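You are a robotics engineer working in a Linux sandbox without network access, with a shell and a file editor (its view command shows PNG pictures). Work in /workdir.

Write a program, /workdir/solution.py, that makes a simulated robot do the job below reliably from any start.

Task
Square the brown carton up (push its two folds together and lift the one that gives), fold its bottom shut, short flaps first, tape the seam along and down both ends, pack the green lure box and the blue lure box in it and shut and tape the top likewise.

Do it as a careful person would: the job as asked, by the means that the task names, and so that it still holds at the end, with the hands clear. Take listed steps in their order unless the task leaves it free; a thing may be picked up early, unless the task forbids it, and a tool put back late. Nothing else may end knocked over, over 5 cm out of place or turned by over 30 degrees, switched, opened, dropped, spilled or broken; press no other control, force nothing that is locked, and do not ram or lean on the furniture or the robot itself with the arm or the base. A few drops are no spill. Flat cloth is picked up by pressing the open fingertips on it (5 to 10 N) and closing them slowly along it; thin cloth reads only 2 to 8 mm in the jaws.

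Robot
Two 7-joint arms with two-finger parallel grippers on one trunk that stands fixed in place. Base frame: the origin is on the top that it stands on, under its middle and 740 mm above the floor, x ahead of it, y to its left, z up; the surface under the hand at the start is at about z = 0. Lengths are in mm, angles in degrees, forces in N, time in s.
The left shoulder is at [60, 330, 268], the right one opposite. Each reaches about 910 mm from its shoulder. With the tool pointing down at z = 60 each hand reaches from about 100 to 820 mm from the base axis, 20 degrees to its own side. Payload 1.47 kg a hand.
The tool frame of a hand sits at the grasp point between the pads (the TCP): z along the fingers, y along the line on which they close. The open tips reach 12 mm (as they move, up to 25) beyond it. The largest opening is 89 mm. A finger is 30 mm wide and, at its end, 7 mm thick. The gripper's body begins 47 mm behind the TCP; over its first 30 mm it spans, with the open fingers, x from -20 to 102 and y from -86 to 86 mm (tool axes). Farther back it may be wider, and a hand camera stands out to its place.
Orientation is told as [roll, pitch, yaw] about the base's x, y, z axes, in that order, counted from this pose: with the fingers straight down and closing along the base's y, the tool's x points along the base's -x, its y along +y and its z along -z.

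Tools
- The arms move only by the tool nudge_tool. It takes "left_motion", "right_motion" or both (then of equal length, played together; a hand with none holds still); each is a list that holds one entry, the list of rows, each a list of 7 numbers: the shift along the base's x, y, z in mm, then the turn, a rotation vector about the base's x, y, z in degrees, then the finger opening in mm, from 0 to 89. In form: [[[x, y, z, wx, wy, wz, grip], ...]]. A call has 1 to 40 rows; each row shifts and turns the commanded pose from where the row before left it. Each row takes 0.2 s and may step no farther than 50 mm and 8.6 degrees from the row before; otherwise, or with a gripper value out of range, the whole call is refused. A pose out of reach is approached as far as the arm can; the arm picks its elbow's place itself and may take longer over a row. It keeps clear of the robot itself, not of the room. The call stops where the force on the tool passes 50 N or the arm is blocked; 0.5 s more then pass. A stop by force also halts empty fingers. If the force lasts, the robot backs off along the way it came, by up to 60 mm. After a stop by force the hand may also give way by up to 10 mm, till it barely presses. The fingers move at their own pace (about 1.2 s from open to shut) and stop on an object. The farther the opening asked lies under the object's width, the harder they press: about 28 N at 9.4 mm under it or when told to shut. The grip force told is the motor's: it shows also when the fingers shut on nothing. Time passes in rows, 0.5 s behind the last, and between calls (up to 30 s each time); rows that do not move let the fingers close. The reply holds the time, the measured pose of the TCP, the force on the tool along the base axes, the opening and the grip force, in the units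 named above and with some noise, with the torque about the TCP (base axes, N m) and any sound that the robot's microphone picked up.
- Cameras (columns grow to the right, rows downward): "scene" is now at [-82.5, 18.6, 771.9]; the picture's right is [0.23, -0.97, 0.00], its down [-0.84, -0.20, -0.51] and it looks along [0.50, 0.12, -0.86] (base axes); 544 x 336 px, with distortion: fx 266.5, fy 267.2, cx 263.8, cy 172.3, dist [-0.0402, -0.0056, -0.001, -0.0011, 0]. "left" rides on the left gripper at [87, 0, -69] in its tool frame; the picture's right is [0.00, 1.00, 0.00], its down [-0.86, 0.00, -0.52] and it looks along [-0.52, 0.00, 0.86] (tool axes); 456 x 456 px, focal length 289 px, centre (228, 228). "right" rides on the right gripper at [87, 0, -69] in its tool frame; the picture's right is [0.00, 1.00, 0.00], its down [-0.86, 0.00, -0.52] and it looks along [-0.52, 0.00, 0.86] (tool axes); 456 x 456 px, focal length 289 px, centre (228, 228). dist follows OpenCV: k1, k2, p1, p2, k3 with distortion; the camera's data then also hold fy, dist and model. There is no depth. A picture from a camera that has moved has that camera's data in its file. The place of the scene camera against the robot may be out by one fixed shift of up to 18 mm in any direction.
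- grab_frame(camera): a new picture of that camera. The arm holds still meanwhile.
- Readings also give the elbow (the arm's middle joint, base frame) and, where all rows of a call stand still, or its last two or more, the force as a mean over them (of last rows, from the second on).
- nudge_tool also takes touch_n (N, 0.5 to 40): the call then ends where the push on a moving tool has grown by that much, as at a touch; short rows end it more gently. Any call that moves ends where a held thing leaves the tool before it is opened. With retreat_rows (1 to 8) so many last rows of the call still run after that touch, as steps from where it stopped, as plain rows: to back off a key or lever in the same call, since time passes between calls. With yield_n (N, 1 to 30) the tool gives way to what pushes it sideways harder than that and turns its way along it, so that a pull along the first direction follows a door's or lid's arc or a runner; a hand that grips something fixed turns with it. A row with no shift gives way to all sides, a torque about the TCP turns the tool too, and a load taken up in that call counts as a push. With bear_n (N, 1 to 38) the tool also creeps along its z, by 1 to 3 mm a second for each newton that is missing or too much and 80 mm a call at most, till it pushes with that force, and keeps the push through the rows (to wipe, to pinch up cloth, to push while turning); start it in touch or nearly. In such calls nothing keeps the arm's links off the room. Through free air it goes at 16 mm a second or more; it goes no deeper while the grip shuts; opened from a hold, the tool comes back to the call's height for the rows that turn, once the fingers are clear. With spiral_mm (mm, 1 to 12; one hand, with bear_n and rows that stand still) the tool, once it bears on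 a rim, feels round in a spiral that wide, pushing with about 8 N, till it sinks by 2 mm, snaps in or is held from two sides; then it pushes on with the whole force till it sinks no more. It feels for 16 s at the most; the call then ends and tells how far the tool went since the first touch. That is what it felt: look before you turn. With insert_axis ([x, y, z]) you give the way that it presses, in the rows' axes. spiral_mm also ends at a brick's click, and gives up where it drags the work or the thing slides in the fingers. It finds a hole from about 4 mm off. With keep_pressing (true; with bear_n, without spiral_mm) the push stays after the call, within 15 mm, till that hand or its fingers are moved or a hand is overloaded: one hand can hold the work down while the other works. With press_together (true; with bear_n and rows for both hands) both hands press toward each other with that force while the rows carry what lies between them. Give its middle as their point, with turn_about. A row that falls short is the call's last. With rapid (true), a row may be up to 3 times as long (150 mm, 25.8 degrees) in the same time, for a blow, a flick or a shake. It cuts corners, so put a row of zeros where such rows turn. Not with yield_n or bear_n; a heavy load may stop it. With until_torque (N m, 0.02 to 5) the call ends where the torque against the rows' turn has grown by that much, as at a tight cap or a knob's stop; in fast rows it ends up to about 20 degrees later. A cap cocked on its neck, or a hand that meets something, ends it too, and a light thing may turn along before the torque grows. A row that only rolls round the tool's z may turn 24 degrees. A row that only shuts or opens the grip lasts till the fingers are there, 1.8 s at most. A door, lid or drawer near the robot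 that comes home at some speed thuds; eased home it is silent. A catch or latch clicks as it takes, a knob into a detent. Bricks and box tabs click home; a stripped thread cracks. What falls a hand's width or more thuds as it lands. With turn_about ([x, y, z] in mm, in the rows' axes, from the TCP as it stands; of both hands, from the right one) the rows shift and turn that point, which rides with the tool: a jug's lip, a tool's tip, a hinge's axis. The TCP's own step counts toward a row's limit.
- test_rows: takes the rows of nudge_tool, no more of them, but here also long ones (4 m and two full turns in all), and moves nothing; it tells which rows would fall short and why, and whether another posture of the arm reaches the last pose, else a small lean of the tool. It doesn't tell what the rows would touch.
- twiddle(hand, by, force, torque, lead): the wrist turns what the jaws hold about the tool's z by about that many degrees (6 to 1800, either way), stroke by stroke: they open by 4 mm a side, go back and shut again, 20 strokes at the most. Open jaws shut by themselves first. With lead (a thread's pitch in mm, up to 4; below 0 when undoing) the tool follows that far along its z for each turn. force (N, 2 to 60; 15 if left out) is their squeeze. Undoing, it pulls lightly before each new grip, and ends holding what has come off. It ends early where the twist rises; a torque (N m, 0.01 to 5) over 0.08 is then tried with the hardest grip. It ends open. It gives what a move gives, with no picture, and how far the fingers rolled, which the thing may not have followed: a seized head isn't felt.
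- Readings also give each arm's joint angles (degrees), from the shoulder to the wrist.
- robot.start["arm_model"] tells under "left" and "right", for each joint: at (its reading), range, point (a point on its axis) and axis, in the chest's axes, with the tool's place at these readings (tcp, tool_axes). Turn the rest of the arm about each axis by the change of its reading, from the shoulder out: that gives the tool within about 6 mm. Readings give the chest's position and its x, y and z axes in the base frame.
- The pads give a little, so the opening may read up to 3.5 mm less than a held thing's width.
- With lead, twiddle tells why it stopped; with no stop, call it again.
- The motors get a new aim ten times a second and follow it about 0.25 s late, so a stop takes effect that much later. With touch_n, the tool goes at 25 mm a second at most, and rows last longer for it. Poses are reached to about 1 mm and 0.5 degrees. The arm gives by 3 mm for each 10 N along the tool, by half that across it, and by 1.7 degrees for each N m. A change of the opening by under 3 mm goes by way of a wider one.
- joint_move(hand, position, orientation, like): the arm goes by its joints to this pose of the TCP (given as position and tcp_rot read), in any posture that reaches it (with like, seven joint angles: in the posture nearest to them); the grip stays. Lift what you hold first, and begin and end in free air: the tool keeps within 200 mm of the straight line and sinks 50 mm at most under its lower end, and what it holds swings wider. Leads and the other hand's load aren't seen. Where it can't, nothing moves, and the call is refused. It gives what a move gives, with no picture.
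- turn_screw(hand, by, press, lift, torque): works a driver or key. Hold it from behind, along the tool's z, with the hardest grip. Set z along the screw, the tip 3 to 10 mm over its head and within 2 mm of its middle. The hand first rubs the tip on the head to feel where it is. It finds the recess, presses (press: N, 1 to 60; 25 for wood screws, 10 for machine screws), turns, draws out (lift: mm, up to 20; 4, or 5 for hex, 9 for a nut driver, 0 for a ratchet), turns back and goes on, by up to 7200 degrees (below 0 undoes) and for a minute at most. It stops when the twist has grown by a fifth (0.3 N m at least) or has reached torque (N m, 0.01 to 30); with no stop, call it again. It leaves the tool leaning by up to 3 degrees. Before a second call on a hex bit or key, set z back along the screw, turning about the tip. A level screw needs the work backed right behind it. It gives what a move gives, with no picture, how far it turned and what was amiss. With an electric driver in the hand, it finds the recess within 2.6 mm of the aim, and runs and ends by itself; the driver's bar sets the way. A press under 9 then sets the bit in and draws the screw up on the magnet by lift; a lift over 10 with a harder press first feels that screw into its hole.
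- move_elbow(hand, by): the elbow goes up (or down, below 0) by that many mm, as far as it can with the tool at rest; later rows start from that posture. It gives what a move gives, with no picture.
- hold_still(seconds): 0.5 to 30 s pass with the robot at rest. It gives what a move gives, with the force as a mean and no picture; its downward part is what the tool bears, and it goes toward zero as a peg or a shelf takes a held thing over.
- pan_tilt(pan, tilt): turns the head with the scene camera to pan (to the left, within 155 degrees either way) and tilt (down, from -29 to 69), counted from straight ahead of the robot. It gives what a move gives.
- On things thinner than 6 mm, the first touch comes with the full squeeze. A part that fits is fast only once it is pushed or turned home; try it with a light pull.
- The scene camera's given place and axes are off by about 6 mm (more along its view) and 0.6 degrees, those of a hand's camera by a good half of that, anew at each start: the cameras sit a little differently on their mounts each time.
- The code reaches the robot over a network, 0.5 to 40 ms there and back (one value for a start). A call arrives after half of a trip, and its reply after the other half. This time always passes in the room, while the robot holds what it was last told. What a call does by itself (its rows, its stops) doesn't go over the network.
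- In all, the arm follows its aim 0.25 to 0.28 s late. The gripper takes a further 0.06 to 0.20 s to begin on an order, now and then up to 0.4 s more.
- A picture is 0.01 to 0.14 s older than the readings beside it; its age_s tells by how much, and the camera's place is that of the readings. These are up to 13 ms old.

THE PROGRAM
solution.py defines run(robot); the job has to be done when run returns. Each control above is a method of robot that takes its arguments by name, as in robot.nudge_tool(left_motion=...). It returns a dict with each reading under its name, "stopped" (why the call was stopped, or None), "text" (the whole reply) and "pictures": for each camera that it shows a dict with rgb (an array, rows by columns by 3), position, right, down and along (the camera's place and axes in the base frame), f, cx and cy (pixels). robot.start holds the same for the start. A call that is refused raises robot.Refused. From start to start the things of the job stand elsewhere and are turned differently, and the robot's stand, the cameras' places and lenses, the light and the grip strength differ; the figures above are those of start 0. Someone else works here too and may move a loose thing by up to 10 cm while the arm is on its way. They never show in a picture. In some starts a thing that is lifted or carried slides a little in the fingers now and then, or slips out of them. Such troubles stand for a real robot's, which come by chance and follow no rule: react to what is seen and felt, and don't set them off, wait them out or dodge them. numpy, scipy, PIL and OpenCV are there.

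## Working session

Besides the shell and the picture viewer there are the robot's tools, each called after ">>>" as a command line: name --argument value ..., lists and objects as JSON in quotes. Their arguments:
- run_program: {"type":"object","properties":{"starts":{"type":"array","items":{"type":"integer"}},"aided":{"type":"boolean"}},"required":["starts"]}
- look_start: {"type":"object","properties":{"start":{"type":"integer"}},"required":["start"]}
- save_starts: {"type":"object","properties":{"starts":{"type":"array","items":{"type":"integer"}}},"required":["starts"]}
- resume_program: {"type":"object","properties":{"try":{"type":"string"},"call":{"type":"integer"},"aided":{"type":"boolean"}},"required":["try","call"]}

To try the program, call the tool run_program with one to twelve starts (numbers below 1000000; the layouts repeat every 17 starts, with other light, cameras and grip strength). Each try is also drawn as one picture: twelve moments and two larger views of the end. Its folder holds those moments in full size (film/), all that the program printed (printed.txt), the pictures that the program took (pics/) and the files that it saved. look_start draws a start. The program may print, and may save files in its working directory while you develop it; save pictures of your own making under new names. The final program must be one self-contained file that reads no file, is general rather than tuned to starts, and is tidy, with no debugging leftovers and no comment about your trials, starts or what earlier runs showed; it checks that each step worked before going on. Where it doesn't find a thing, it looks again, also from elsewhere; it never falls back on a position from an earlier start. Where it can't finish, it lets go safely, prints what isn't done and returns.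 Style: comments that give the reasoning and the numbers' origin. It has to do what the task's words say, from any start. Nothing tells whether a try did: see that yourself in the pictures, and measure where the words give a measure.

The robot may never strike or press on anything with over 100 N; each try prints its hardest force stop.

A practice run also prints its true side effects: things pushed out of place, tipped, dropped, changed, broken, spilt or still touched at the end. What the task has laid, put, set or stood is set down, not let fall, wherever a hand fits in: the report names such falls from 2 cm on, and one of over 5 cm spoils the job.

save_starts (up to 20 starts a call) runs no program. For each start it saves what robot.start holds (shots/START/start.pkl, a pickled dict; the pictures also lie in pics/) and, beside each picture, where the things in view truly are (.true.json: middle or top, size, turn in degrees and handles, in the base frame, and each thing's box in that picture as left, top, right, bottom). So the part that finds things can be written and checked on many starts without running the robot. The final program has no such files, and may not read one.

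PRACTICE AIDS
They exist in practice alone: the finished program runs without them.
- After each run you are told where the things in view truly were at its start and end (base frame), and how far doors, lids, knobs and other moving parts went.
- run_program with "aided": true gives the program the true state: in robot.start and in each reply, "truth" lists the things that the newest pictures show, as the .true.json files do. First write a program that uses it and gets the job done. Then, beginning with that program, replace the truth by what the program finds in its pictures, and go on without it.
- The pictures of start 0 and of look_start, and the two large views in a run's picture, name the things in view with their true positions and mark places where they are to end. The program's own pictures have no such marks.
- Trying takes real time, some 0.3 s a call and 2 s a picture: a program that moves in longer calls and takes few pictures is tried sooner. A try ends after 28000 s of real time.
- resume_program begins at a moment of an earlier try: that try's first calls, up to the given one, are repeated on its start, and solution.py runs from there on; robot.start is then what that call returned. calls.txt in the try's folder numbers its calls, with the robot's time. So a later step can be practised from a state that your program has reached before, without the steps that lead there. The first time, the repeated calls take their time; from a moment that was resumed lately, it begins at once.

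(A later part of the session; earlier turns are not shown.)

```bash
cd /workdir; cat src/a_geom.py src/b_arm.py
```

```text
"""Square up a flat carton, tape its bottom, pack two lure boxes and tape its top.

Lengths are in mm, angles in degrees and forces in N, all in the robot's base frame.
A pose is a pair (TCP, matrix whose columns are the tool's axes).
"""
import contextlib
import itertools
import re

import cv2
import numpy as np
from scipy.spatial.transform import Rotation

X, Y, Z = np.eye(3)
LEFT, RIGHT = HANDS = ('left', 'right')
SIDE = {LEFT: 1, RIGHT: -1}
OTHER = {LEFT: RIGHT, RIGHT: LEFT}
TOOL_DOWN = np.diag([-1., 1., -1.])       # the attitude that roll, pitch and yaw count from

# The carton, as measured with the hand cameras.
LONG, SHORT, CARD = 220., 150., 4.        # inside lengths of its walls; thickness of the card
FLAP = 76.                                # from a flap's crease to its edge
LONG_CREASE, SHORT_CREASE = 43.3, 39.3    # the flaps' creases, from the middle of the walls
HALF_OPEN = LONG_CREASE + FLAP            # height of that middle when it stands on open flaps
HALF_SHUT = LONG_CREASE + CARD / 2        # and when it stands on shut ones
END = LONG / 2 + CARD                     # from the middle to the outside of an end wall
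FLAT = LONG + SHORT                       # from fold to fold while it is flat
LURE_BOX = np.array([165., 50., 32.])
LURES = ('green', 'blue')

# The tape gun lies on its side. Its axes: a from handle to roller, c up, b = c x a; the origin is
# on the bench under the middle of its outline.
ROLL_AT, ROLL_RADIUS, HUB_RADIUS, ROLL_TOP = np.array([37., 10., 0.]), 56., 38., 54.
KNOB_RADIUS = 14.                         # it stands 4 mm proud of the hub, over the centre of mass
ROLLER_AT, ROLLER_RADIUS = np.array([141., -50., 29.]), 12.5
HANDLE_AT, HANDLE_SIZE = np.array([-90., -17., 29.]), np.array([135., 22., 30.])
GUN_BALLS = [(141, -50, 29, 28), (100, -30, 29, 35), (34, 10, 29, 62), (-70, -17, 29, 20),
             (-110, -17, 29, 20), (-145, -17, 29, 20)]     # middles and radii that cover it
GUN_GRASP = np.array([-51., -17., 31.5])  # as near to the roll as the fingers fit
# The fingers slant along the handle, so that the wrist is above the gun while taping. At 47 degrees
# the handle's end meets the palm, which keeps the gun's weight from turning it any farther.
GUN_SLANT = 45.5

# Places chosen so that both arms reach all that they must with room to spare.
SQUARING_FOLD = np.array([320., 105., 0.])    # the flat carton's left fold
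DRAG_AT = 130.                                # from there to the fingers that slide it
WORK_PLACE = np.array([300., -35., 0.])       # the standing carton, its long side along y


class Trouble(Exception):
    """A step did not do what it should."""


def vec(*values):
    return np.array(values, float)


def unit(v):
    return np.asarray(v, float) / np.linalg.norm(v)


def cos(angle):
    return np.cos(np.radians(angle))


def sin(angle):
    return np.sin(np.radians(angle))


def wrap(angle, period=360):
    return (angle + period / 2) % period - period / 2


def heading(yaw):
    return vec(cos(yaw), sin(yaw), 0)


def yaw_of(v):
    return np.degrees(np.arctan2(v[1], v[0]))


def level(point, z=0.):
    return vec(point[0], point[1], z)


def rot(axis, angle):
    return cv2.Rodrigues(unit(axis) * np.radians(angle))[0]


def turn_between(start, end):
    return Rotation.from_matrix(end @ start.T).as_rotvec(degrees=True)


def attitude(along, camera):
    """Tool axes with the fingers along one direction and the camera toward another."""
    z = unit(along)
    x = unit(camera - z * (camera @ z))
    return np.column_stack([x, np.cross(z, x), z])


def upright(camera, lean=0.):
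    """Fingers down; the wrist leans toward the camera's side, or away from it when below 0."""
    return attitude(-Z * cos(lean) - camera * sin(lean), camera)


def looking_down(place, side):
    """The pose that puts the hand's camera at a place, looking straight down, on that side of the fingers."""
    axes = upright(side, -31.2)
    return place - axes @ vec(87, 0, -69), axes


def gun_axes(forward):
    return np.column_stack([forward, np.cross(Z, forward), Z])


def gun_in_hand(slant, grasp):
    """The gun's origin and axes in the frame of the tool that holds it so."""
    axes = upright(X, -slant).T
    return -axes @ grasp, axes


def tip_length(opening):
    """How far the tips reach beyond the TCP: 12.2 when open, and they swing on 55 mm links."""
    return 12.2 + np.sqrt(55 ** 2 - (35.5 - (89 - opening) / 2) ** 2) - 42.


def on_tips(point, axes, opening=0.):
    """The pose that puts the fingertips' leading edge at a point below them. Tips are 30 wide."""
    edge = -15 * np.clip(axes[2, 0] / sin(3), -1, 1)
    return point - axes @ vec(edge, 0, tip_length(opening)), axes


def shifted(pose, by):
    return pose[0] + by, pose[1]


def backed_off(pose, distance):
    return shifted(pose, -pose[1][:, 2] * distance)


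def swung(pose, pivot, turn):
    return pivot + turn @ (pose[0] - pivot), turn @ pose[1]


def steps_between(start, end, step, turn):
    shift, angle = np.linalg.norm(end[0] - start[0]), np.linalg.norm(turn_between(start[1], end[1]))
    return max(1, int(np.ceil(max(shift / step, angle / turn) - 1e-6)))


def blend(start, end, count):
    """So many evenly spaced poses, the last of which is the end."""
    turn = np.radians(turn_between(start[1], end[1]))
    return [(start[0] + (end[0] - start[0]) * t, cv2.Rodrigues(turn * t)[0] @ start[1])
            for t in np.arange(1, count + 1) / count]


def block_distance(points, block):
    """Distance of points from a block (middle, axes, half sizes); below 0 inside it."""
    middle, axes, half = block
    beyond = np.abs((points - middle) @ axes) - half
    return np.linalg.norm(np.maximum(beyond, 0), axis=-1) + np.minimum(beyond.max(axis=-1), 0)


def block_corners(block):
    middle, axes, half = block
    return middle + (np.array(list(itertools.product((-1, 1), repeat=3))) * half) @ axes.T


def block_between(low, high):
    return (vec(*low) + high) / 2, np.eye(3), (vec(*high) - low) / 2


class Carton:
    """The standing carton: its middle on the bench, its long direction (to the left), its waist's height."""

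    def __init__(self, middle, along, waist, skew=0., short_fold=0.):
        self.middle, self.along, self.waist, self.skew = level(middle), unit(level(along)), waist, skew
        self.short_fold = short_fold                   # how far its upper short flaps are folded in
        self.ahead = np.cross(self.along, Z)
        self.across = rot(Z, -skew) @ self.ahead       # the way its end walls run
        self.top = waist + HALF_SHUT

    def in_place(self):
        return np.linalg.norm(self.middle - WORK_PLACE) < 25 and self.along @ Y > cos(8)

    def at(self, ahead, along, height):
        return self.middle + self.ahead * ahead + self.along * along + Z * height

    def block(self, top):
        return self.at(0, 0, top / 2), np.column_stack([self.ahead, self.along, Z]), vec(SHORT / 2 + CARD, END, top / 2)

    def on_flap(self, outward, axes, angle, radius, opening=0., aside=0.):
        """The pose in which the fingertips touch an upper flap from outside, folded in by an angle.

        radius counts from the crease to the tips' inner edge, which keeps its place on the card and so does
        not drag the carton. aside counts along the crease (to the left on a long flap, ahead on a short one)."""
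        if abs(outward @ self.along) > .5:
            crease = self.at(aside, 0, self.waist + SHORT_CREASE) + outward * (LONG + CARD) / 2
        else:
            crease = self.at(0, aside, self.waist + LONG_CREASE) + outward * (SHORT + CARD) / 2
        up, out = Z * cos(angle) - outward * sin(angle), Z * sin(angle) + outward * cos(angle)
        tips = np.array([axes @ vec(x, y * (7 + opening / 2), tip_length(opening)) for x in (-15, 15) for y in (-1, 1)])
        tcp = crease + up * radius - axes @ vec(-15 * np.sign(axes[:, 0] @ outward), 0, tip_length(opening))
        return tcp + out * (CARD / 2 - ((tcp + tips - crease) @ out).min()), axes


def lure_block(middle, along):
    return level(middle, max(middle[2], LURE_BOX[2] / 2)), np.column_stack([along, np.cross(Z, along), Z]), LURE_BOX / 2


def flat_block(fold, across):
    """The flat carton from the middle of its left fold and the direction from its right fold to that."""
    return (level(fold - across * FLAT / 2, 6), np.column_stack([np.cross(across, Z), across, Z]),
            vec(HALF_OPEN, FLAT / 2, 6))


def rim(block):
    """Points round a lying block's outline, 10 mm over the bench."""
    t = np.linspace(-1, 1, 13)
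    square = np.vstack([np.column_stack([t, 0 * t + side, 0 * t]) for side in (-1, 1)])
    points = block[0] + (np.vstack([square, square[:, [1, 0, 2]]]) * block[2]) @ block[1].T
    return points * vec(1, 1, 0) + Z * 10


def gap_between(one, other):
    return min(block_distance(rim(one), other).min(), block_distance(level(other[0], 10), one))

# ---------------------------------------------------------------------------------------------
# Arms and room
# ---------------------------------------------------------------------------------------------

# What the arms keep out of, measured with the head camera and widened to hold wherever it stands.
ROOM = [block_between(*corners) for corners in (
    ((-900, -900, -200), (900, 900, 0)),        # the bench
    ((-900, -900, 0), (900, -685, 1200)),       # the wall on the right
    ((485, -900, 630), (900, 900, 665)),        # the shelf
    ((500, 30, 0), (900, 480, 70)),             # the baskets
    ((500, -900, 0), (900, -400, 125)),
    ((380, 250, 0), (500, 440, 60)),            # the socks
    ((365, -900, 0), (500, -615, 62)),
    ((-100, -45, 0), (20, 45, 130)))]           # the foot of the head's mast
ROOM.append((vec(620, -170, 75), rot(Y, 36), vec(100, 270, 165)))     # the leaning leaflet
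ROOM.append((vec(-58, 0, 400), rot(Y, -4), vec(36, 32, 420)))         # the head's mast

# Balls (link, share of its length, sideways offset, radius) that cover the upper arm and the forearm's two parts.
# The robot's own guard keeps 20 mm farther off the shoulder than its housing reaches.
ARM_BALLS = np.array([[0, 0, -20, 70], [0, 0, 62, 74], [0, .4, 55, 62], [0, .5, 0, 52], [0, .75, 0, 52], [0, 1, 0, 52],
                      [1, 0, -76, 52], [1, .7, -58, 50], [1, 0, 0, 52], [1, 1, 0, 50],
                      [2, .3, 0, 45], [2, .5, -45, 32], [2, .75, -60, 30], [2, 1, -45, 42], [2, 1, 25, 45]])
# Balls (x, y, z in the tool's axes, radius) that cover the wrist, the gripper and its camera.
HAND_BALLS = np.array([[0, 0, -260, 48], [0, 0, -215, 48], [0, 0, -170, 48], [0, 0, -130, 48],
                       [0, 0, -90, 42], [0, 45, -75, 35], [0, -45, -75, 35], [85, 0, -80, 27],
                       [-40, 0, -105, 25]], float)
FINGER_BALLS = np.array([[0, 30, -5, 27], [0, -30, -5, 27]], float)
NO_LOAD = np.empty((0, 4))
# Joint angles that keep each arm out of the other's way and of the head camera's view of the work.
REST = {LEFT: vec(36, -58, -35, 133, -29, 98, 10), RIGHT: vec(15, -38, -30, 126, -17, 87, -8)}
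LEAST_MARGIN = -3.     # the balls and blocks are all a little too large


class Arm:
    """One arm's kinematics, for many postures (rows of seven angles) at once."""

    def __init__(self, model, chest, side):
        self.zero = np.radians(model['at'])
        self.low, self.high = np.array(model['range'], float).T
        self.axes = np.array([unit(axis) for axis in model['axis']])
        self.cross = np.array([np.cross(np.eye(3), axis) for axis in self.axes])
        points = np.vstack([model['point'], model['tcp']]) + chest
        self.base, self.links = points[0], np.diff(points, axis=0)
        u, _, v = np.linalg.svd(np.array(model['tool_axes'], float).T)
        self.tool = u @ v
        self.to_bend = -230 * np.sign(self.links[3] @ self.axes[4])     # the forearm is cranked
        straight = self.forward(np.zeros((1, 7)))[3][0]
        self.sideways = -side * np.sign(straight[1::2] @ straight[1])   # the left arm's angles are mirrored
        # Postures to search from: elbow up and forearm ahead.
        self.seeds = np.random.RandomState(0).uniform([-70, -50, -80, 70, -70, 30, -170],
                                                      [90, 40, 80, 160, 70, 110, 170], (48, 7))

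    def forward(self, postures):
        """TCP, tool axes, and a point on each joint with its axis."""
        angles = (np.radians(postures) - self.zero)[..., None, None]
        turns = np.eye(3) + np.sin(angles) * self.cross + (1 - np.cos(angles)) * (self.cross @ self.cross)
        for joint in range(1, 7):
            turns[:, joint] = turns[:, joint - 1] @ turns[:, joint]
        points = self.base + np.cumsum(np.einsum('nkij,kj->nki', turns, self.links), axis=1)
        joints = np.concatenate([np.broadcast_to(self.base, (len(points), 1, 3)), points[:, :6]], axis=1)
        return points[:, 6], turns[:, 6] @ self.tool, joints, np.einsum('nkij,kj->nki', turns, self.axes)

    def solve(self, pose, postures, rounds):
        """Least change of the postures that reaches a pose, as the arm's own control moves it."""
        for _ in range(rounds):
            tcp, tool, joints, axes = self.forward(postures)
            turn = Rotation.from_matrix(pose[1] @ tool.transpose(0, 2, 1)).as_rotvec()
            miss = np.hstack([pose[0] - tcp, 200 * turn])       # a radian counts as 200 mm
            error = np.linalg.norm(miss, axis=1)
            miss *= (80 / np.maximum(error, 80))[:, None]
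            jacobian = np.concatenate([np.cross(axes, tcp[:, None] - joints), 200 * axes], axis=2)
            damped = np.linalg.solve(jacobian.transpose(0, 2, 1) @ jacobian + 60 * np.eye(6), miss[..., None])
            postures = np.clip(postures + np.degrees(jacobian @ damped)[..., 0], self.low, self.high)
        return postures, error

    def balls(self, postures, extra=None):
        """Middles and radii of balls that cover the arm from the shoulder to the hand."""
        tcp, tool, joints, axes = self.forward(postures)
        bend = joints[:, 4] + axes[:, 4] * self.to_bend
        starts = np.stack([joints[:, 1], joints[:, 3], bend], axis=1)
        ends = np.stack([joints[:, 2], bend, joints[:, 4]], axis=1)
        link = ARM_BALLS[:, 0].astype(int)
        middles = (starts[:, link] + (ends - starts)[:, link] * ARM_BALLS[:, 1:2]
                   + (axes[:, 1::2] * self.sideways[:, None])[:, link] * ARM_BALLS[:, 2:3])
        hand = HAND_BALLS if extra is None else np.vstack([HAND_BALLS, extra])
        middles = np.concatenate([middles, tcp[:, None] + hand[:, :3] @ tool.transpose(0, 2, 1)], axis=1)
        return middles, np.r_[ARM_BALLS[:, 3], hand[:, 3]]

    def clearance(self, postures, blocks, balls=None, extra=None):
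        """The least gap to some blocks and balls, to the robot's two pedestals and to its own shoulder."""
        middles, radii = self.balls(postures, extra)
        gap = np.min([block_distance(middles, block) for block in blocks], axis=0)
        fore = np.count_nonzero(ARM_BALLS[:, 0] < 2) + 2        # only what lies beyond can meet its own arm
        for side, first in ((1, fore), (-1, 0)):
            nearest = np.clip(middles * Z, 0, 270) + level(self.base * vec(1, side, 1))
            gap[:, first:] = np.minimum(gap, np.linalg.norm(middles - nearest, axis=2) - 62)[:, first:]
        own = np.linalg.norm(middles[:, fore:, None] - middles[:, None, :3], axis=3) - 58
        gap[:, fore:] = np.minimum(gap[:, fore:], own.min(axis=2))
        gap[:, :2] = 999        # the shoulder only turns on the spot
        if balls is not None:
            away = np.linalg.norm(middles[:, :, None] - balls[0], axis=3) - balls[1]
            gap = np.minimum(gap, away.min(axis=2))
        return (gap - radii).min(axis=1)

    def postures_for(self, poses, present, balls=None, blocks=()):
        """Postures at the first pose from which the arm can run through the rest, and their margins."""
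        starts, error = self.solve(poses[0], np.vstack([present, self.seeds]), 45)
        starts = starts[(error < .5) & (starts[:, 5] > -10) & (np.abs(starts[:, [2, 4]]) < 125).all(axis=1)]
        postures, margin = starts, np.full(len(starts), 999.)
        path = [poses[0]] + [pose for a, b in zip(poses, poses[1:])
                             for pose in blend(a, b, steps_between(a, b, 35, 10))]
        for pose in path if len(starts) else ():
            before = postures
            postures, error = self.solve(pose, postures, 4)
            to_limit = np.minimum(postures - self.low, self.high - postures).min(axis=1)
            jump = np.abs(postures - before).max(axis=1)        # large near a singular posture
            # A degree to a joint's end counts as 3 mm of room.
            margin = np.min([margin, 3 * to_limit, 110 - 2.5 * jump, np.where(error < 2, 999, -999),
                             self.clearance(postures, ROOM + list(blocks), balls)], axis=0)
        return starts, margin

    def route_margin(self, start, ends, blocks, balls, extra):
        """Room along the joints' straight way to each end posture; its very ends count for less."""
        t = np.linspace(0, 1, 15)[1:]
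        way = (start + (ends - start)[:, None] * t[:, None]).reshape(-1, 7)
        gap = self.clearance(way, blocks, balls, extra).reshape(len(ends), -1)
        here = self.clearance(start[None], blocks, balls, extra)
        grace = np.maximum(20 - here, 0) * (1 - t) ** 2 + np.maximum(20 - gap[:, -1:], 0) * t ** 2
        # joint_move refuses ways that stray 200 mm from the straight line or sink by 50 mm.
        tcp = self.forward(way)[0].reshape(len(ends), -1, 3)
        first, last = self.forward(start[None])[0][0], tcp[:, -1:]
        line = last - first
        along = np.clip(((tcp - first) * line).sum(axis=2) / ((line ** 2).sum(axis=2) + 1e-6), 0, 1)
        stray = np.linalg.norm(tcp - first - along[..., None] * line, axis=2)
        sink = np.minimum(first[2], last[..., 2]) - tcp[..., 2]
        return np.min([gap + grace, 195 - stray, 3 * (48 - sink)], axis=0).min(axis=1)


def rows_through(poses, opening):
    return [[*map(float, b[0] - a[0]), *map(float, turn_between(a[1], b[1])), float(opening)]
            for a, b in zip(poses, poses[1:])]


class Rig:
    """The robot's controls, with the commanded poses kept and the replies checked."""

    def __init__(self, robot):
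        self.robot, self.last = robot, dict(robot.start)
        chest = vec(*self.last['chest position'])
        self.arm = {hand: Arm(self.last['arm_model'][hand], chest, SIDE[hand]) for hand in HANDS}
        self.pose = {hand: self.measured(hand) for hand in HANDS}
        self.opening = {hand: min(self.width(hand), 89.) for hand in HANDS}
        self.load = {hand: NO_LOAD for hand in HANDS}               # balls round what a hand holds
        self.things = {}                                            # blocks round what lies about
        self.sounds = []

    def measured(self, hand):
        turn = Rotation.from_euler('xyz', self.last[hand + '_tcp_rot'], degrees=True)
        return vec(*self.last[hand + '_position']), turn.as_matrix() @ TOOL_DOWN

    def force(self, hand):
        return vec(*self.last[hand + '_wrist_force'])

    def width(self, hand):
        return self.last[hand + '_width']

    def holds(self, hand):
        return self.opening[hand] == 0 and self.width(hand) > 1.5

    def posture(self, hand):
        return vec(*self.last[hand + '_joint angles'])

    def balls(self, hand):
        middles, radii = self.arm[hand].balls(self.posture(hand)[None], np.vstack([FINGER_BALLS, self.load[hand]]))
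        return middles[0], radii

    def call(self, control, **arguments):
        reply = getattr(self.robot, control)(**arguments)
        self.last.update(reply)
        for heard in re.findall(r'^heard: (.*)$', reply['text'], re.M):
            self.sounds += heard.split(', ')
        return reply

    def wait(self, seconds):
        self.call('hold_still', seconds=seconds)

    def move(self, paths, step=40., grip=None, settle=0, **options):
        """Run hands through equally long lists of poses. Tells whether a touch ended the move.

        grip gives new openings; settle adds rows at rest, over which the force is averaged."""
        self.opening.update(grip or {})
        ways = {hand: [self.pose[hand]] for hand in paths}
        for ends in zip(*paths.values()):
            count = max(steps_between(way[-1], end, step, 8.) for way, end in zip(ways.values(), ends))
            for way, end in zip(ways.values(), ends):
                way += blend(way[-1], end, count)
        ways = {hand: way[1:] + way[-1:] * settle for hand, way in ways.items()}
        while any(ways.values()):
            motions = {hand + '_motion': [rows_through([self.pose[hand]] + way[:40], self.opening[hand])]
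                       for hand, way in ways.items()}
            reply = self.call('nudge_tool', **motions, **options)
            stop, short = reply['stopped'], 'out of reach' in reply['text']
            if not stop and not short:
                self.pose.update({hand: way[:40][-1] for hand, way in ways.items()})
                ways = {hand: way[40:] for hand, way in ways.items()}
                continue
            self.pose.update({hand: self.measured(hand) for hand in (HANDS if stop else paths)})
            if stop and 'as was asked' in stop:
                return True
            slipped = re.search(r'row (\d+) \((left|right) hand\): the held thing left', stop or '')
            if slipped and not len(self.load[slipped[2]]):
                # A flap that slid out from between empty fingers is no loss: go on from that row.
                rest = {hand: way[min(int(slipped[1]), len(way) - 1):] for hand, way in ways.items()}
                return self.move(rest, step, **options)
            raise Trouble(stop or 'a pose is out of reach')
        self.check_loads()
        return False

    def check_loads(self):
        for hand in HANDS:
            if len(self.load[hand]) and not self.holds(hand):
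                raise Trouble(f'what the {hand} hand held has slipped out')

    def go(self, hand, *poses, grip=None, **options):
        return self.move({hand: list(poses)}, grip=None if grip is None else {hand: grip}, **options)

    def shift(self, hand, by, **options):
        return self.go(hand, shifted(self.pose[hand], by), **options)

    def set_grip(self, **openings):
        self.move({hand: [self.pose[hand]] for hand in openings}, grip=openings)

    def press(self, hand, direction, force, stiffness, most, free=np.zeros(3)):
        """Advance by small steps till the hand pushes with a force; free is what it reads in the air.

        Unlike a stop by touch, this leaves the other hand's push as it is. Tells the way gone."""
        gone = 0.
        for _ in range(20):
            missing = force + (self.force(hand) - free) @ direction
            if abs(missing) < 1 + .1 * force:
                return gone
            step = float(np.clip(missing / stiffness, -6, 6))
            gone += step
            if abs(gone) > most:
                break
            self.shift(hand, direction * step, step=3, settle=2)
        raise Trouble(f'the {hand} hand finds nothing firm to press on')

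    def margin(self, hand, poses, blocks=()):
        """The best margin with which a hand could run through these poses."""
        return self.arm[hand].postures_for(poses, self.posture(hand), self.balls(OTHER[hand]), blocks)[1].max(initial=-999)

    def reaches(self, hand, poses):
        """The robot's own word on whether a hand can run through these poses from where it is."""
        rows = rows_through([self.pose[hand], *poses], self.opening[hand])
        return 'every row is in reach' in self.robot.test_rows(**{hand + '_motion': [rows]})['text']

    def travel(self, hand, poses, mind_other=True):
        """Go through free air to the first pose, in a posture that suits the others as well."""
        other = self.balls(OTHER[hand]) if mind_other else None
        ends, margins = self.arm[hand].postures_for(poses, self.posture(hand), other)
        if margins.max(initial=-999) < LEAST_MARGIN:
            raise Trouble(f'the {hand} hand cannot reach {np.round(poses[0][0])}')
        good = margins >= min(margins.max() - 8, 30)
        self.assume(hand, ends[good], margins[good])

    def rest(self, *hands):
        for hand in hands:
            if np.abs(self.posture(hand) - REST[hand]).max() > 6:
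                self.assume(hand, REST[hand][None])

    def assume(self, hand, ends, margins=0):
        """Move by the joints, clear of everything, into the best of some postures."""
        arm, other = self.arm[hand], self.balls(OTHER[hand])
        blocks, extra = ROOM + list(self.things.values()), np.vstack([FINGER_BALLS, self.load[hand]])

        def best_from(start):
            room = arm.route_margin(start, ends, blocks, other, extra)
            merit = 3 * np.minimum(room, 25) + .5 * np.minimum(margins, 50) - .06 * np.abs(ends - start).sum(axis=1)
            return room[merit.argmax()], merit.max(), ends[merit.argmax()]

        start = self.posture(hand)
        room, _, end = best_from(start)
        route = [end]
        if room < 12:
            # Go round by way of a posture between the two with the hand raised or drawn in.
            vias = (start + end) / 2 + np.random.RandomState(1).uniform(-1, 1, (150, 7)) * vec(35, 30, 30, 30, 30, 30, 40)
            vias = np.clip(vias, arm.low + 10, arm.high - 10)
            rooms = np.minimum(arm.clearance(vias, blocks, other, extra), np.minimum(
                arm.route_margin(start, vias, blocks, other, extra), arm.route_margin(end, vias, blocks, other, extra)))
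            pick = (np.minimum(rooms, 30) - .02 * np.abs(vias - (start + end) / 2).sum(axis=1)).argmax()
            if rooms[pick] > room:
                room, route = rooms[pick], [vias[pick], end]
        if room < LEAST_MARGIN:
            raise Trouble(f'the {hand} hand has no free way')
        for posture in route:
            tcp, tool = [part[0] for part in arm.forward(posture[None])[:2]]
            angles = Rotation.from_matrix(tool @ TOOL_DOWN.T).as_euler('xyz', degrees=True)
            try:
                reply = self.call('joint_move', hand=hand, position=tcp.tolist(), orientation=angles.tolist(),
                                  like=posture.tolist())
            except self.robot.Refused as refusal:
                raise Trouble(str(refusal)) from None
            self.pose[hand] = self.measured(hand)
            if reply['stopped']:
                self.pose[OTHER[hand]] = self.measured(OTHER[hand])
                raise Trouble(reply['stopped'])
            self.check_loads()
```

```bash
cd /workdir; cat src/c_eyes.py src/e_run.py
```

```text
# ---------------------------------------------------------------------------------------------
# Seeing: each thing is found by fitting its outline to the pixels of its colour
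# ---------------------------------------------------------------------------------------------

FREE_BENCH = (-45, -680), (495, 395)      # within these corners only the job's things and two socks lie
USUAL_BENCH = vec(.12, -.17)              # its tint under these lamps
LOOKOUTS = [(LEFT, vec(230, 200, 430)), (LEFT, vec(300, -35, 500)), (RIGHT, vec(250, -250, 430)), (RIGHT, vec(230, -480, 430))]
NOT_CARTON = ('gun', *LURES)              # the roll and the labels look a little like card
OPEN, SHORT_IN, AJAR, SHUT = (0, 0, 0), (87, 0, 0), (87, 45, 45), (90, 90, 90)     # folds of the short, far and near flaps
SKEWS = (-45, -25, 0, 25, 45)
BALL = np.array([unit(v) for v in itertools.product((-1, 0, 1), repeat=3) if any(v)]) * 1.05


def ramp(values, low, high):
    return np.clip((values - low) / (high - low), 0, 1).astype(np.float32)


def ring(middle, radius):
    return middle + radius * np.array([heading(angle) for angle in range(0, 360, 15)])


def sleeve(skew=0., short=0., far=0., near=0., lower=0.):
    """The corners of the carton's walls and flaps about its middle, with the walls upright.

    The upper flaps are folded in by the angles short, far and near, and the lower ones by lower."""
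    across = rot(Z, -skew) @ X
    panels = []
    for side in (1, -1):
        for middle, run, crease, angle in ((across * side * SHORT / 2, Y * LONG / 2, LONG_CREASE, far if side > 0 else near),
                                           (Y * side * LONG / 2, across * SHORT / 2, SHORT_CREASE, short)):
            out = unit(np.cross(run, Z))
            out *= np.sign(out @ middle)
            bend = [middle + out * CARD / 2 + Z * crease * up for up in (-1, 1)]
            edge = [at + FLAP * (Z * up * cos(fold) - out * sin(fold)) for at, up, fold in zip(bend, (-1, 1), (lower, angle))]
            for one, other in ((edge[0], bend[0]), bend, (bend[1], edge[1])):
                thick = unit(np.cross(run, other - one)) * CARD / 2
                panels.append([end + a * run + b * thick for end in (one, other) for a in (-1, 1) for b in (-1, 1)])
    return np.array(panels)


def standing_shape(x, y, yaw, skew, short, far, near, waist):
    return sleeve(skew, short, far, near, 90 * (waist < HALF_OPEN)) @ rot(Z, yaw - 90).T + vec(x, y, waist)


def lying_shape(x, y, yaw, opened):
    """On a long wall, with the left fold at x, y."""
    fold = rot(Z, opened - 90) @ X * -SHORT / 2 + Y * LONG / 2
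    across = heading(yaw)
    return (sleeve(90 - opened) - fold) @ np.array([Z, across, np.cross(Z, across)]) + vec(x, y, CARD)


def red_parts(origin, axes):
    """The gun's hub and handle."""
    parts = ring(ROLL_AT + Z * ROLL_TOP, HUB_RADIUS), block_corners((HANDLE_AT, np.eye(3), HANDLE_SIZE / 2))
    return [origin + part @ axes.T for part in parts]


class View:
    """One picture without lens distortion. Its tints are the log ratios of red and blue to green."""

    def __init__(self, picture):
        rgb = picture['rgb'].astype(np.float32)
        self.position = vec(*picture['position'])
        self.axes = np.array([picture[axis] for axis in ('right', 'down', 'along')], float)
        self.focal = vec(picture['f'], picture.get('fy', picture['f']))
        self.centre = vec(picture['cx'], picture['cy'])
        if 'dist' in picture:
            lens = np.vstack([np.column_stack([np.diag(self.focal), self.centre - .5]), Z])
            rgb = cv2.undistort(rgb, lens, vec(*picture['dist']))
        if rgb.shape[0] > 400:      # a hand's camera is close enough to spare half its pixels
            rgb = cv2.resize(rgb, None, fx=.5, fy=.5, interpolation=cv2.INTER_AREA)
            self.focal, self.centre = self.focal / 2, self.centre / 2
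        logs = np.log(rgb + 4)      # the 4 keeps the grain of dark pixels from looking coloured
        self.light, self.tint = logs.mean(axis=2), logs[..., [0, 2]] - logs[..., [1]]
        self.size = np.array(rgb.shape[1::-1])
        self.seen = np.ones_like(self.light)

    def project(self, points):
        local = (points - self.position) @ self.axes.T
        return np.clip(local[..., :2] / np.maximum(local[..., 2:], 10) * self.focal + self.centre, -2000, 2000)

    def on_plane(self, height):
        """Where each pixel's ray meets a level plane."""
        pixels = np.stack(np.meshgrid(*map(np.arange, self.size)), axis=-1) + .5
        rays = (pixels - self.centre) / self.focal @ self.axes[:2] + self.axes[2]
        return self.position + rays * (height - self.position[2]) / np.minimum(rays[..., 2:], -1e-3)

    def over_bench(self, height=0.):
        places = self.on_plane(height)[..., :2]
        return ((places > FREE_BENCH[0]) & (places < FREE_BENCH[1])).all(axis=-1)

    def sample(self, layer, points):
        """A layer's values at a grid of points."""
        return cv2.remap(layer, (self.project(points) - .5).astype(np.float32), None, cv2.INTER_LINEAR)

    def paint(self, solids, low=(0, 0), high=None, fine=4):
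        """How much of each pixel some convex solids cover."""
        size = (self.size if high is None else high) - np.array(low)
        canvas = np.zeros(size[::-1] * fine, np.uint8)
        for solid in solids:
            corners = np.round(((self.project(solid) - low) * fine - .5) * 16).astype(np.int32)
            cv2.fillConvexPoly(canvas, cv2.convexHull(corners), 255, cv2.LINE_8, 4)
        return cv2.resize(canvas, size.tolist(), interpolation=cv2.INTER_AREA).astype(np.float32) / 255

    def hide(self, solids):
        self.seen *= 1 - self.paint([s for s in solids if ((s - self.position) @ self.axes[2]).max() > 30], fine=1)

    def bench_tint(self):
        """The commonest of the paler colours that lie on the bench."""
        samples = self.tint[self.over_bench() & (self.seen > 0) & (self.light > 3.7)]
        samples = samples[(np.abs(samples - USUAL_BENCH) < .25).all(axis=1)]
        if len(samples) < 500:
            return None
        return np.median(samples[np.abs(samples - np.median(samples, axis=0)).sum(axis=1) < .15], axis=0)

    def sort_colours(self, bench):
        """Against the bench, card reads (0.3, -0.4), the gun (1.1, -0.2), tape (0.5, -1), green
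        (-0.4, -0.45) and blue (-0.4, 0.45). Each ramp is centred about half way there."""
        red, blue = np.moveaxis(self.tint - bench, 2, 0)
        self.colour = {'card': ramp(np.minimum(2.6 * red, -2 * blue), .2, .6), 'red': ramp(red + blue, .15, .55),
                       'tape': ramp(np.minimum(-blue, 2.5 * red), .5, .75),
                       'green': ramp(np.minimum(-red, .1 - blue), .04, .24), 'blue': ramp(np.minimum(blue, .05 - red), .08, .28)}

    def agreement(self, solids, marked, known):
        """Overlap over union of some solids and the marked pixels near them, as far as these are known.
        It counts for less if most of their corners are out of sight."""
        painted = self.paint(solids, fine=2)
        near = cv2.dilate(painted, np.ones((15, 15))) * known
        overlap = (np.minimum(painted, marked) * near).sum() / ((np.maximum(painted, marked) * near).sum() + 20)
        return overlap * min(self.sample(self.seen, np.vstack(solids)[None]).mean() / .5, 1)

    def fit(self, shape, start, spread, marked, known, blurs=(6, 3, 1.2)):
        """The values for which shape(*values) covers the marked pixels best, by Gauss-Newton from coarse
        to fine. spread tells how far each value may be expected to lie from its start."""
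        start, spread = vec(*start), vec(*spread)
        values = start.copy()
        for blur in blurs:
            outline = self.project(np.vstack(shape(*values)))
            low = np.clip(outline.min(axis=0) - 4 * blur - 4, 0, self.size - 2).astype(int)
            high = np.clip(outline.max(axis=0) + 4 * blur + 4, low + 2, self.size).astype(int)
            window = np.s_[low[1]:high[1], low[0]:high[0]]

            def miss(values):
                painted = self.paint(shape(*values), low, high, 4 if blur < 2 else 2)
                return cv2.GaussianBlur((painted - marked[window]) * known[window], (0, 0), blur).ravel().astype(float)

            # Each value is tried by as much as shifts the outline by half the blur.
            moved = [np.abs(self.project(np.vstack(shape(*(values + .1 * d)))) - outline).max() for d in np.eye(len(values))]
            steps = np.minimum(.05 * blur / (vec(*moved) + 1e-9), spread)
            trust = .5 / blur / spread ** 2        # an edge's place is good to about 0.15 pixels
            for turn in range(8):
                if turn % 4 == 0:
                    slopes = np.column_stack([miss(values + d) - miss(values - d) for d in np.diag(steps)]) / (2 * steps)
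                change = np.linalg.solve(slopes.T @ slopes + np.diag(trust), slopes.T @ miss(values) + trust * (values - start))
                change /= max(np.abs(change / steps).max() / 4, 1)
                values -= change
                if np.abs(change / steps).max() < .1:
                    break
        return values

    def search(self, shape, guesses, spread, marked, known, blob, tries=2):
        """Shift each guess (x, y, ...) onto a blob, and fit the likeliest. Tells the agreement and the values."""
        places = self.on_plane(np.vstack(shape(*guesses[0]))[:, 2].mean())[..., :2].reshape(-1, 2)

        def centred(guess):
            guess = vec(*guess)
            guess[:2] += np.average(places, 0, blob.ravel()) - np.vstack(shape(*guess)).mean(axis=0)[:2]
            painted = self.paint(shape(*guess), fine=1) * self.seen + 1e-9
            guess[:2] += np.clip(np.average(places, 0, blob.ravel()) - np.average(places, 0, painted.ravel()), -60, 60)
            return guess

        guesses = sorted(map(centred, guesses), key=lambda guess: -self.agreement(shape(*guess), marked, known))
        fits = [self.fit(shape, guess, spread, marked, known) for guess in guesses[:tries]]
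        return max(((self.agreement(shape(*values), marked, known), values) for values in fits), key=lambda pair: pair[0])

    def largest(self, marked, height, joined=1):
        """The largest patch of marked pixels over the free bench, and its area in square mm at that height."""
        patches = (marked * self.seen > .5) & self.over_bench(height)
        count, labels = cv2.connectedComponents(cv2.dilate(patches.astype(np.uint8), np.ones((joined, joined))))
        depth = (self.on_plane(height) - self.position) @ self.axes[2]
        areas = np.bincount(labels[patches], depth[patches] ** 3, count) / self.focal.prod() / (self.position[2] - height)
        return (patches & (labels == areas.argmax())).astype(np.float32), areas.max()

    # ----- the things -----

    def card(self):
        """Beyond the free bench, the floor and the leaflet's drawings look like card and tell nothing."""
        # Mixed pixels lean to the brighter bench, which moves an outline in by half a pixel.
        marked = (self.colour['card'] + cv2.dilate(self.colour['card'], cv2.getStructuringElement(cv2.MORPH_CROSS, (3, 3)))) / 2
        return marked, self.seen * np.where(self.over_bench(), 1, 1 - marked).astype(np.float32)

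    def find_lying(self, guesses):
        """guesses are pairs of a yaw and an angle of opening."""
        marked, known = self.card()
        blob, area = self.largest(marked * known, 10)
        if area < 20000:
            return 0, None, None, None
        flat = max(opened for _, opened in guesses) < 10
        score, (x, y, yaw, opened) = self.search(lying_shape, [(0, 0, *guess) for guess in guesses],
                                                 (200, 200, 50, .1 if flat else 30), marked, known, blob, 3)
        fold, across = vec(x, y, 0), heading(yaw)
        if flat and self.slit(fold, across) < self.slit(fold - across * FLAT, -across):
            fold, across = fold - across * FLAT, -across
        return score, fold, across, opened

    def slit(self, fold, across):
        """How dark a line shows between the flaps, a short wall's length from a fold."""
        lengthwise = np.outer(np.r_[-110:-49:5, 50:111:5], np.cross(across, Z))
        points = fold + Z * 13 - np.outer(SHORT + np.arange(-21, 22, 1.5), across)[:, None] + lengthwise
        weights = self.sample(self.seen, points).min(axis=0)
        profile = self.sample(self.light, points) @ weights / (weights.sum() + 3)
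        return ((profile[:-8] + profile[8:]) / 2 - profile[4:-4]).max()

    def find_standing(self, waist, flaps, skews=(0,), play=.5):
        """flaps are the folds of the upper flaps; the short ones' may be off by play."""
        def shape(*values):
            return standing_shape(*values, waist)

        marked, known = self.card()
        blob, area = self.largest(marked * known, 0)
        if area < 15000:
            return 0, None
        guesses = [(0, 0, yaw, skew, *flaps) for yaw in range(15, 181, 15) for skew in skews]
        score, values = self.search(shape, guesses, (200, 200, 50, 20 if len(skews) > 1 else 1.5, play, .5, .5), marked, known, blob)
        return score, *values

    def lure_near(self, place, yaws, reach):
        """Glare washes a lure box's colour out, so it is found by the straight edges of its top.

        reach is how far off the place it may lie, along and across itself. Tells the share of
        its rim that shows an edge, its middle and its direction."""
        length, width = (LURE_BOX[:2] / 4).astype(int) * 2      # in cells of 2 mm
        u, v = np.meshgrid(*[2. * np.arange(-half, half + 1) for half in (vec(length, width) + reach) // 2])
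        best = []
        for yaw in yaws:
            axes = gun_axes(heading(yaw))
            grid = place + Z * LURE_BOX[2] / 2 + u[..., None] * axes[:, 0] + v[..., None] * axes[:, 1]
            light, seen = self.sample(self.light, grid), self.sample(self.seen, grid)
            shares = []
            for way, window in ((0, (length - 4, 1)), (1, (1, width - 4))):
                # The label's edge lies 2 cells within the box's, and may stand in for it.
                slope = np.abs(np.gradient(cv2.blur(light, (9, 1) if way == 0 else (1, 9)), axis=way))
                edge = cv2.GaussianBlur(ramp(slope, .015, .09) * seen + .3 * (1 - seen), (0, 0), 1)
                edge, apart = cv2.blur(edge, window) + 1e-3, (width, length)[way] // 2
                shares.append(np.sqrt(np.roll(edge, apart, way) * np.roll(edge, -apart, way)))
            share = (.65 * shares[0] + .35 * shares[1])[width // 2:-width // 2, length // 2:-length // 2]
            row, column = np.unravel_index(share.argmax(), share.shape)
            best.append((share.max(), level(grid[row + width // 2, column + length // 2], place[2]), axes[:, 0]))
        return max(best, key=lambda found: found[0])

    def find_lure(self, name):
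        blob, area = self.largest(self.colour[name], LURE_BOX[2], 3)
        if area < 500:
            return 0, None, None
        seed = np.average(self.on_plane(LURE_BOX[2]).reshape(-1, 3), 0, blob.ravel())
        _, middle, along = self.lure_near(level(seed, LURE_BOX[2] / 2), range(0, 180, 5), (66, 20))
        return self.lure_near(middle, yaw_of(along) + np.arange(-4, 5), (8, 8))

    def find_gun(self):
        """The hub is a round red patch; the handle may point any way from there."""
        def shape(x, y, yaw):
            axes = gun_axes(heading(yaw))
            return red_parts(vec(x, y, 0) - axes @ ROLL_AT, axes)

        marked, places = self.colour['red'], self.on_plane(ROLL_TOP)
        depth = cv2.distanceTransform(((marked > .5) & self.over_bench(ROLL_TOP)).astype(np.uint8), cv2.DIST_L2, 5)
        radius = depth * ((places - self.position) @ self.axes[2]) / self.focal[0]
        hubs = (depth == cv2.dilate(depth, np.ones((9, 9)))) & (radius > HUB_RADIUS / 2) & (places[..., 1] < -100)
        count, _, _, pixels = cv2.connectedComponentsWithStats(cv2.dilate(hubs.astype(np.uint8), np.ones((5, 5))))
        best = 0, None, None
        for column, row in pixels[1:].round().astype(int):
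            x, y, _ = places[row, column]
            yaw = max(range(0, 360, 6), key=lambda yaw: (self.paint(shape(x, y, yaw)[1:], fine=1) * marked).sum())
            x, y, yaw = self.fit(shape, (x, y, yaw), (50, 50, 30), marked, self.seen, (3, 1.2))
            found = self.agreement(shape(x, y, yaw), marked, self.seen), vec(x, y, 0) - gun_axes(heading(yaw)) @ ROLL_AT, heading(yaw)
            best = max(best, found, key=lambda found: found[0])
        return best


def finger_solids(opening):
    """The fingers and their links in the tool's axes, a little too large."""
    return [block_corners(block_between((-x, opening / 2 + inner, low), (x, opening / 2 + outer, tip_length(opening) + high))) * vec(1, side, 1)
            for side in (1, -1) for x, inner, outer, low, high in ((17, -1, 12, -40, 2), (20, 0, 24, -70, -18), (21, 0, 42, -70, -45))]


class Eyes:
    """Takes pictures, finds the things in them, and keeps the rig's map of the things up to date."""

    def __init__(self, rig):
        self.rig = rig
        self.bench = {}                                   # its tint in each camera
        self.correction = np.zeros(3), np.eye(3)          # of the head camera's place and axes
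        self.held_offset = np.zeros(3)                    # the right camera's error at the held gun

    def picture(self, camera='scene', ignoring=(), arms=True):
        """A view in which the robot and some of the things count as unseen."""
        rig = self.rig
        view = View(rig.call('grab_frame', camera=camera)['pictures'][camera])
        if camera == 'scene':
            view.position, view.axes = view.position + self.correction[0], view.axes @ self.correction[1].T
        for hand in HANDS:
            tcp, axes = rig.measured(hand)
            view.hide([tcp + solid @ axes.T for solid in finger_solids(rig.width(hand))])
            if arms:
                middles, radii = rig.arm[hand].balls(rig.posture(hand)[None], rig.load[hand])
                count = len(ARM_BALLS) if hand == camera else len(radii)
                view.hide([middle + BALL * radius for middle, radius in zip(middles[0, :count], radii)])
                view.hide([np.vstack([ring(level(rig.arm[hand].base, z), radius) for z, radius in ((0, 66), (250, 52))])])
        if arms:
            view.hide([block_corners(block_between((-100, -30, 0), (x, 30, z))) for x, z in ((15, 130), (-40, 500))])     # the mast
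        view.hide([block_corners((*rig.things[name][:2], rig.things[name][2] + 3)) for name in ignoring if name in rig.things])
        if self.bench.get(camera) is None:
            self.bench[camera] = view.bench_tint()
        view.sort_colours(USUAL_BENCH if self.bench[camera] is None else self.bench[camera])
        return view

    def from_above(self, hand, place, side=X, ignoring=()):
        self.rig.travel(hand, [looking_down(place, side)])
        return self.picture(hand, ignoring)

    def seek(self, name, find, least, camera='scene', ignoring=()):
        """What find tells of a thing, once it scores high enough: first in the camera that usually
        sees it, then from above with each empty hand, beginning where it was last."""
        rig = self.rig
        score, *found = find(self.picture(camera, ignoring))
        last = rig.things[name][0] if name in rig.things else WORK_PLACE
        for hand, place in sorted(LOOKOUTS, key=lambda lookout: np.linalg.norm(level(lookout[1] - last))):
            if score < least and not rig.holds(hand):
                score, *found = find(self.from_above(hand, place, X, ignoring))
                rig.rest(hand)
        if score < least:
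            raise Trouble(f'the {name} is not to be seen as it should be')
        return found

    def lying(self, opened=False):
        """The lying carton's left fold, the way to that from its other fold, and how far it has opened."""
        if opened:      # then it looks alike from both ends, but it cannot have turned far
            guesses = [(yaw, angle) for yaw in range(45, 136, 15) for angle in (10, 40, 70)]
        else:
            guesses = [(yaw, 2) for yaw in range(0, 180, 15)]
        fold, across, angle = self.seek('carton', lambda view: view.find_lying(guesses), .8, ignoring=NOT_CARTON)
        middle, axes, half = flat_block(fold, across)
        rise = Z * SHORT / 2 * sin(max(angle - 2, 0))
        self.rig.things['carton'] = middle + rise, axes, half + rise
        return fold, across, angle

    def standing(self, waist, flaps, **options):
        x, y, yaw, skew, short, *_ = self.seek('carton', lambda view: view.find_standing(waist, flaps, **options), .8,
                                               ignoring=NOT_CARTON)
        carton = Carton(vec(x, y, 0), heading(yaw % 180), waist, skew, short)
        self.rig.things['carton'] = carton.block(carton.top + FLAP * cos(min(flaps)))
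        return carton

    def stands(self):
        """Whether the open carton looks more like standing than like lying."""
        view = self.picture(ignoring=NOT_CARTON)
        return (view.find_standing(HALF_OPEN, OPEN, SKEWS)[0]
                > view.find_lying([(yaw, angle) for yaw in range(15, 181, 15) for angle in (40, 70)])[0])

    def taped(self, carton):
        """For each cm along the seam, from right to left, whether tape lies on both its sides."""
        view = self.picture()
        points = np.array([[carton.at(ahead, along, carton.top) for along in range(-100, 101, 10)] for ahead in (-8, 8)])
        return view.sample(view.colour['tape'], points).min(axis=0) > .5

    def lure(self, name):
        middle, along = self.seek(name, lambda view: view.find_lure(name), .55)
        self.rig.things[name] = lure_block(middle, along)
        return middle, along

    def lure_below(self, hand, block):
        """A lure box's middle and direction, if a hand's camera sees it near where it is expected."""
        middle, axes, _ = block
        score, middle, along = self.picture(hand).lure_near(middle, yaw_of(axes[:, 0]) + np.arange(-14, 15, 2), (36, 24))
        return (middle, along) if score > .55 else None

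    def holds_lure(self, carton, name):
        """Whether a lure box shows inside the open carton, to the head camera or from above."""
        inside = block_corners((carton.at(0, 0, carton.top / 2), carton.block(0)[1], vec(SHORT, LONG, carton.top) / 2 - 8))

        def shows(view):
            area = (view.paint([inside]) * view.colour[name] * view.seen).sum()
            return area * np.linalg.norm(view.position - carton.middle) ** 2 / view.focal.prod() > 500

        if shows(self.picture()):
            return True
        view = self.from_above(LEFT, carton.at(0, 0, 400))
        self.rig.rest(LEFT)
        return shows(view)

    def gun(self, search=True):
        if search:
            origin, forward = self.seek('gun', View.find_gun, .65, RIGHT)
        else:
            score, origin, forward = self.picture(RIGHT).find_gun()
            if score < .65:
                raise Trouble('the tape gun is not where it was')
        self.rig.things['gun'] = origin + Z * ROLL_TOP / 2, gun_axes(forward), vec(154, 63, ROLL_TOP / 2 + 2)
        return origin, forward

    def held_gun(self, on_bench=False):
        """How the gun lies in the right hand, from its hub: the fingers' slant and their place on it. While
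        it is still on the bench this is known, and the picture tells the camera's own error instead."""
        view, (tcp, tool) = self.picture(RIGHT, arms=False), self.rig.measured(RIGHT)
        marked = view.colour['red']

        def hub(slant, slid, offset):
            origin, axes = gun_in_hand(slant, GUN_GRASP + X * slid)
            return red_parts(tcp + tool @ (origin + offset), tool @ axes)[:1]

        if on_bench:
            self.held_offset = view.fit(lambda *offset: hub(GUN_SLANT, 0, offset), (0, 0, 0), (8, 8, 8), marked, view.seen)
        slant, slid = view.fit(lambda *values: hub(*values, self.held_offset), (GUN_SLANT, 0), (6, 6), marked, view.seen)
        if view.agreement(hub(slant, slid, self.held_offset), marked, view.seen) < .75:
            raise Trouble('the tape gun does not sit in the fingers as it should')
        return slant, GUN_GRASP + X * slid

    def calibrate(self, views):
        """Correct the head camera so that it sees the flat carton where some other views do."""
        guesses = [(yaw, 2) for yaw in (75, 90, 105)]
        found = [view.find_lying(guesses) for view in views]
        if min(score for score, *_ in found) < .8:
            raise Trouble('the left camera does not see the flat carton')
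        middle = np.mean([fold - across * FLAT / 2 for _, fold, across, _ in found], axis=0)
        across = unit(sum(across * np.sign(across[1]) for _, _, across, _ in found))
        self.correction = np.zeros(3), np.eye(3)
        view = self.picture(ignoring=NOT_CARTON)
        score, seen_fold, seen_across, _ = view.find_lying(guesses)
        if score < .8 or np.linalg.norm(seen_fold - seen_across * FLAT / 2 - middle) > 50:
            raise Trouble('the cameras disagree about the flat carton')
        solids = lying_shape(*(middle + across * FLAT / 2)[:2], yaw_of(across), 2) - middle

        def correction(values):
            return values[:2] @ view.axes[:2], Rotation.from_rotvec(values[2:5], degrees=True).as_matrix()

        def shape(*values):
            shift, turn = correction(values)
            return view.position + (middle + solids * (1 + values[5]) - view.position - shift) @ turn

        # The spreads are the stated errors of the camera's place and axes. The outline's size is left
        # free, for it tells more about the picture's blur than about the camera's distance.
        self.correction = correction(view.fit(shape, np.zeros(6), (10, 10, .6, .6, .6, .03), *view.card()))


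def run(robot):
    """Do the steps in their order. Each looks first, so one that went wrong is simply tried again."""
    job = Job(robot)
    steps = job.steps()
    for index, (name, step) in enumerate(steps):
        for _ in range(ATTEMPTS):
            try:
                step()
                break
            except (Trouble, robot.Refused) as trouble:
                print(f'Could not {name}: {trouble}.')
                job.recover()
        else:
            print('Not done:', '; '.join(name for name, _ in steps[index:]))
            return
    print('The carton is packed and taped.')
```

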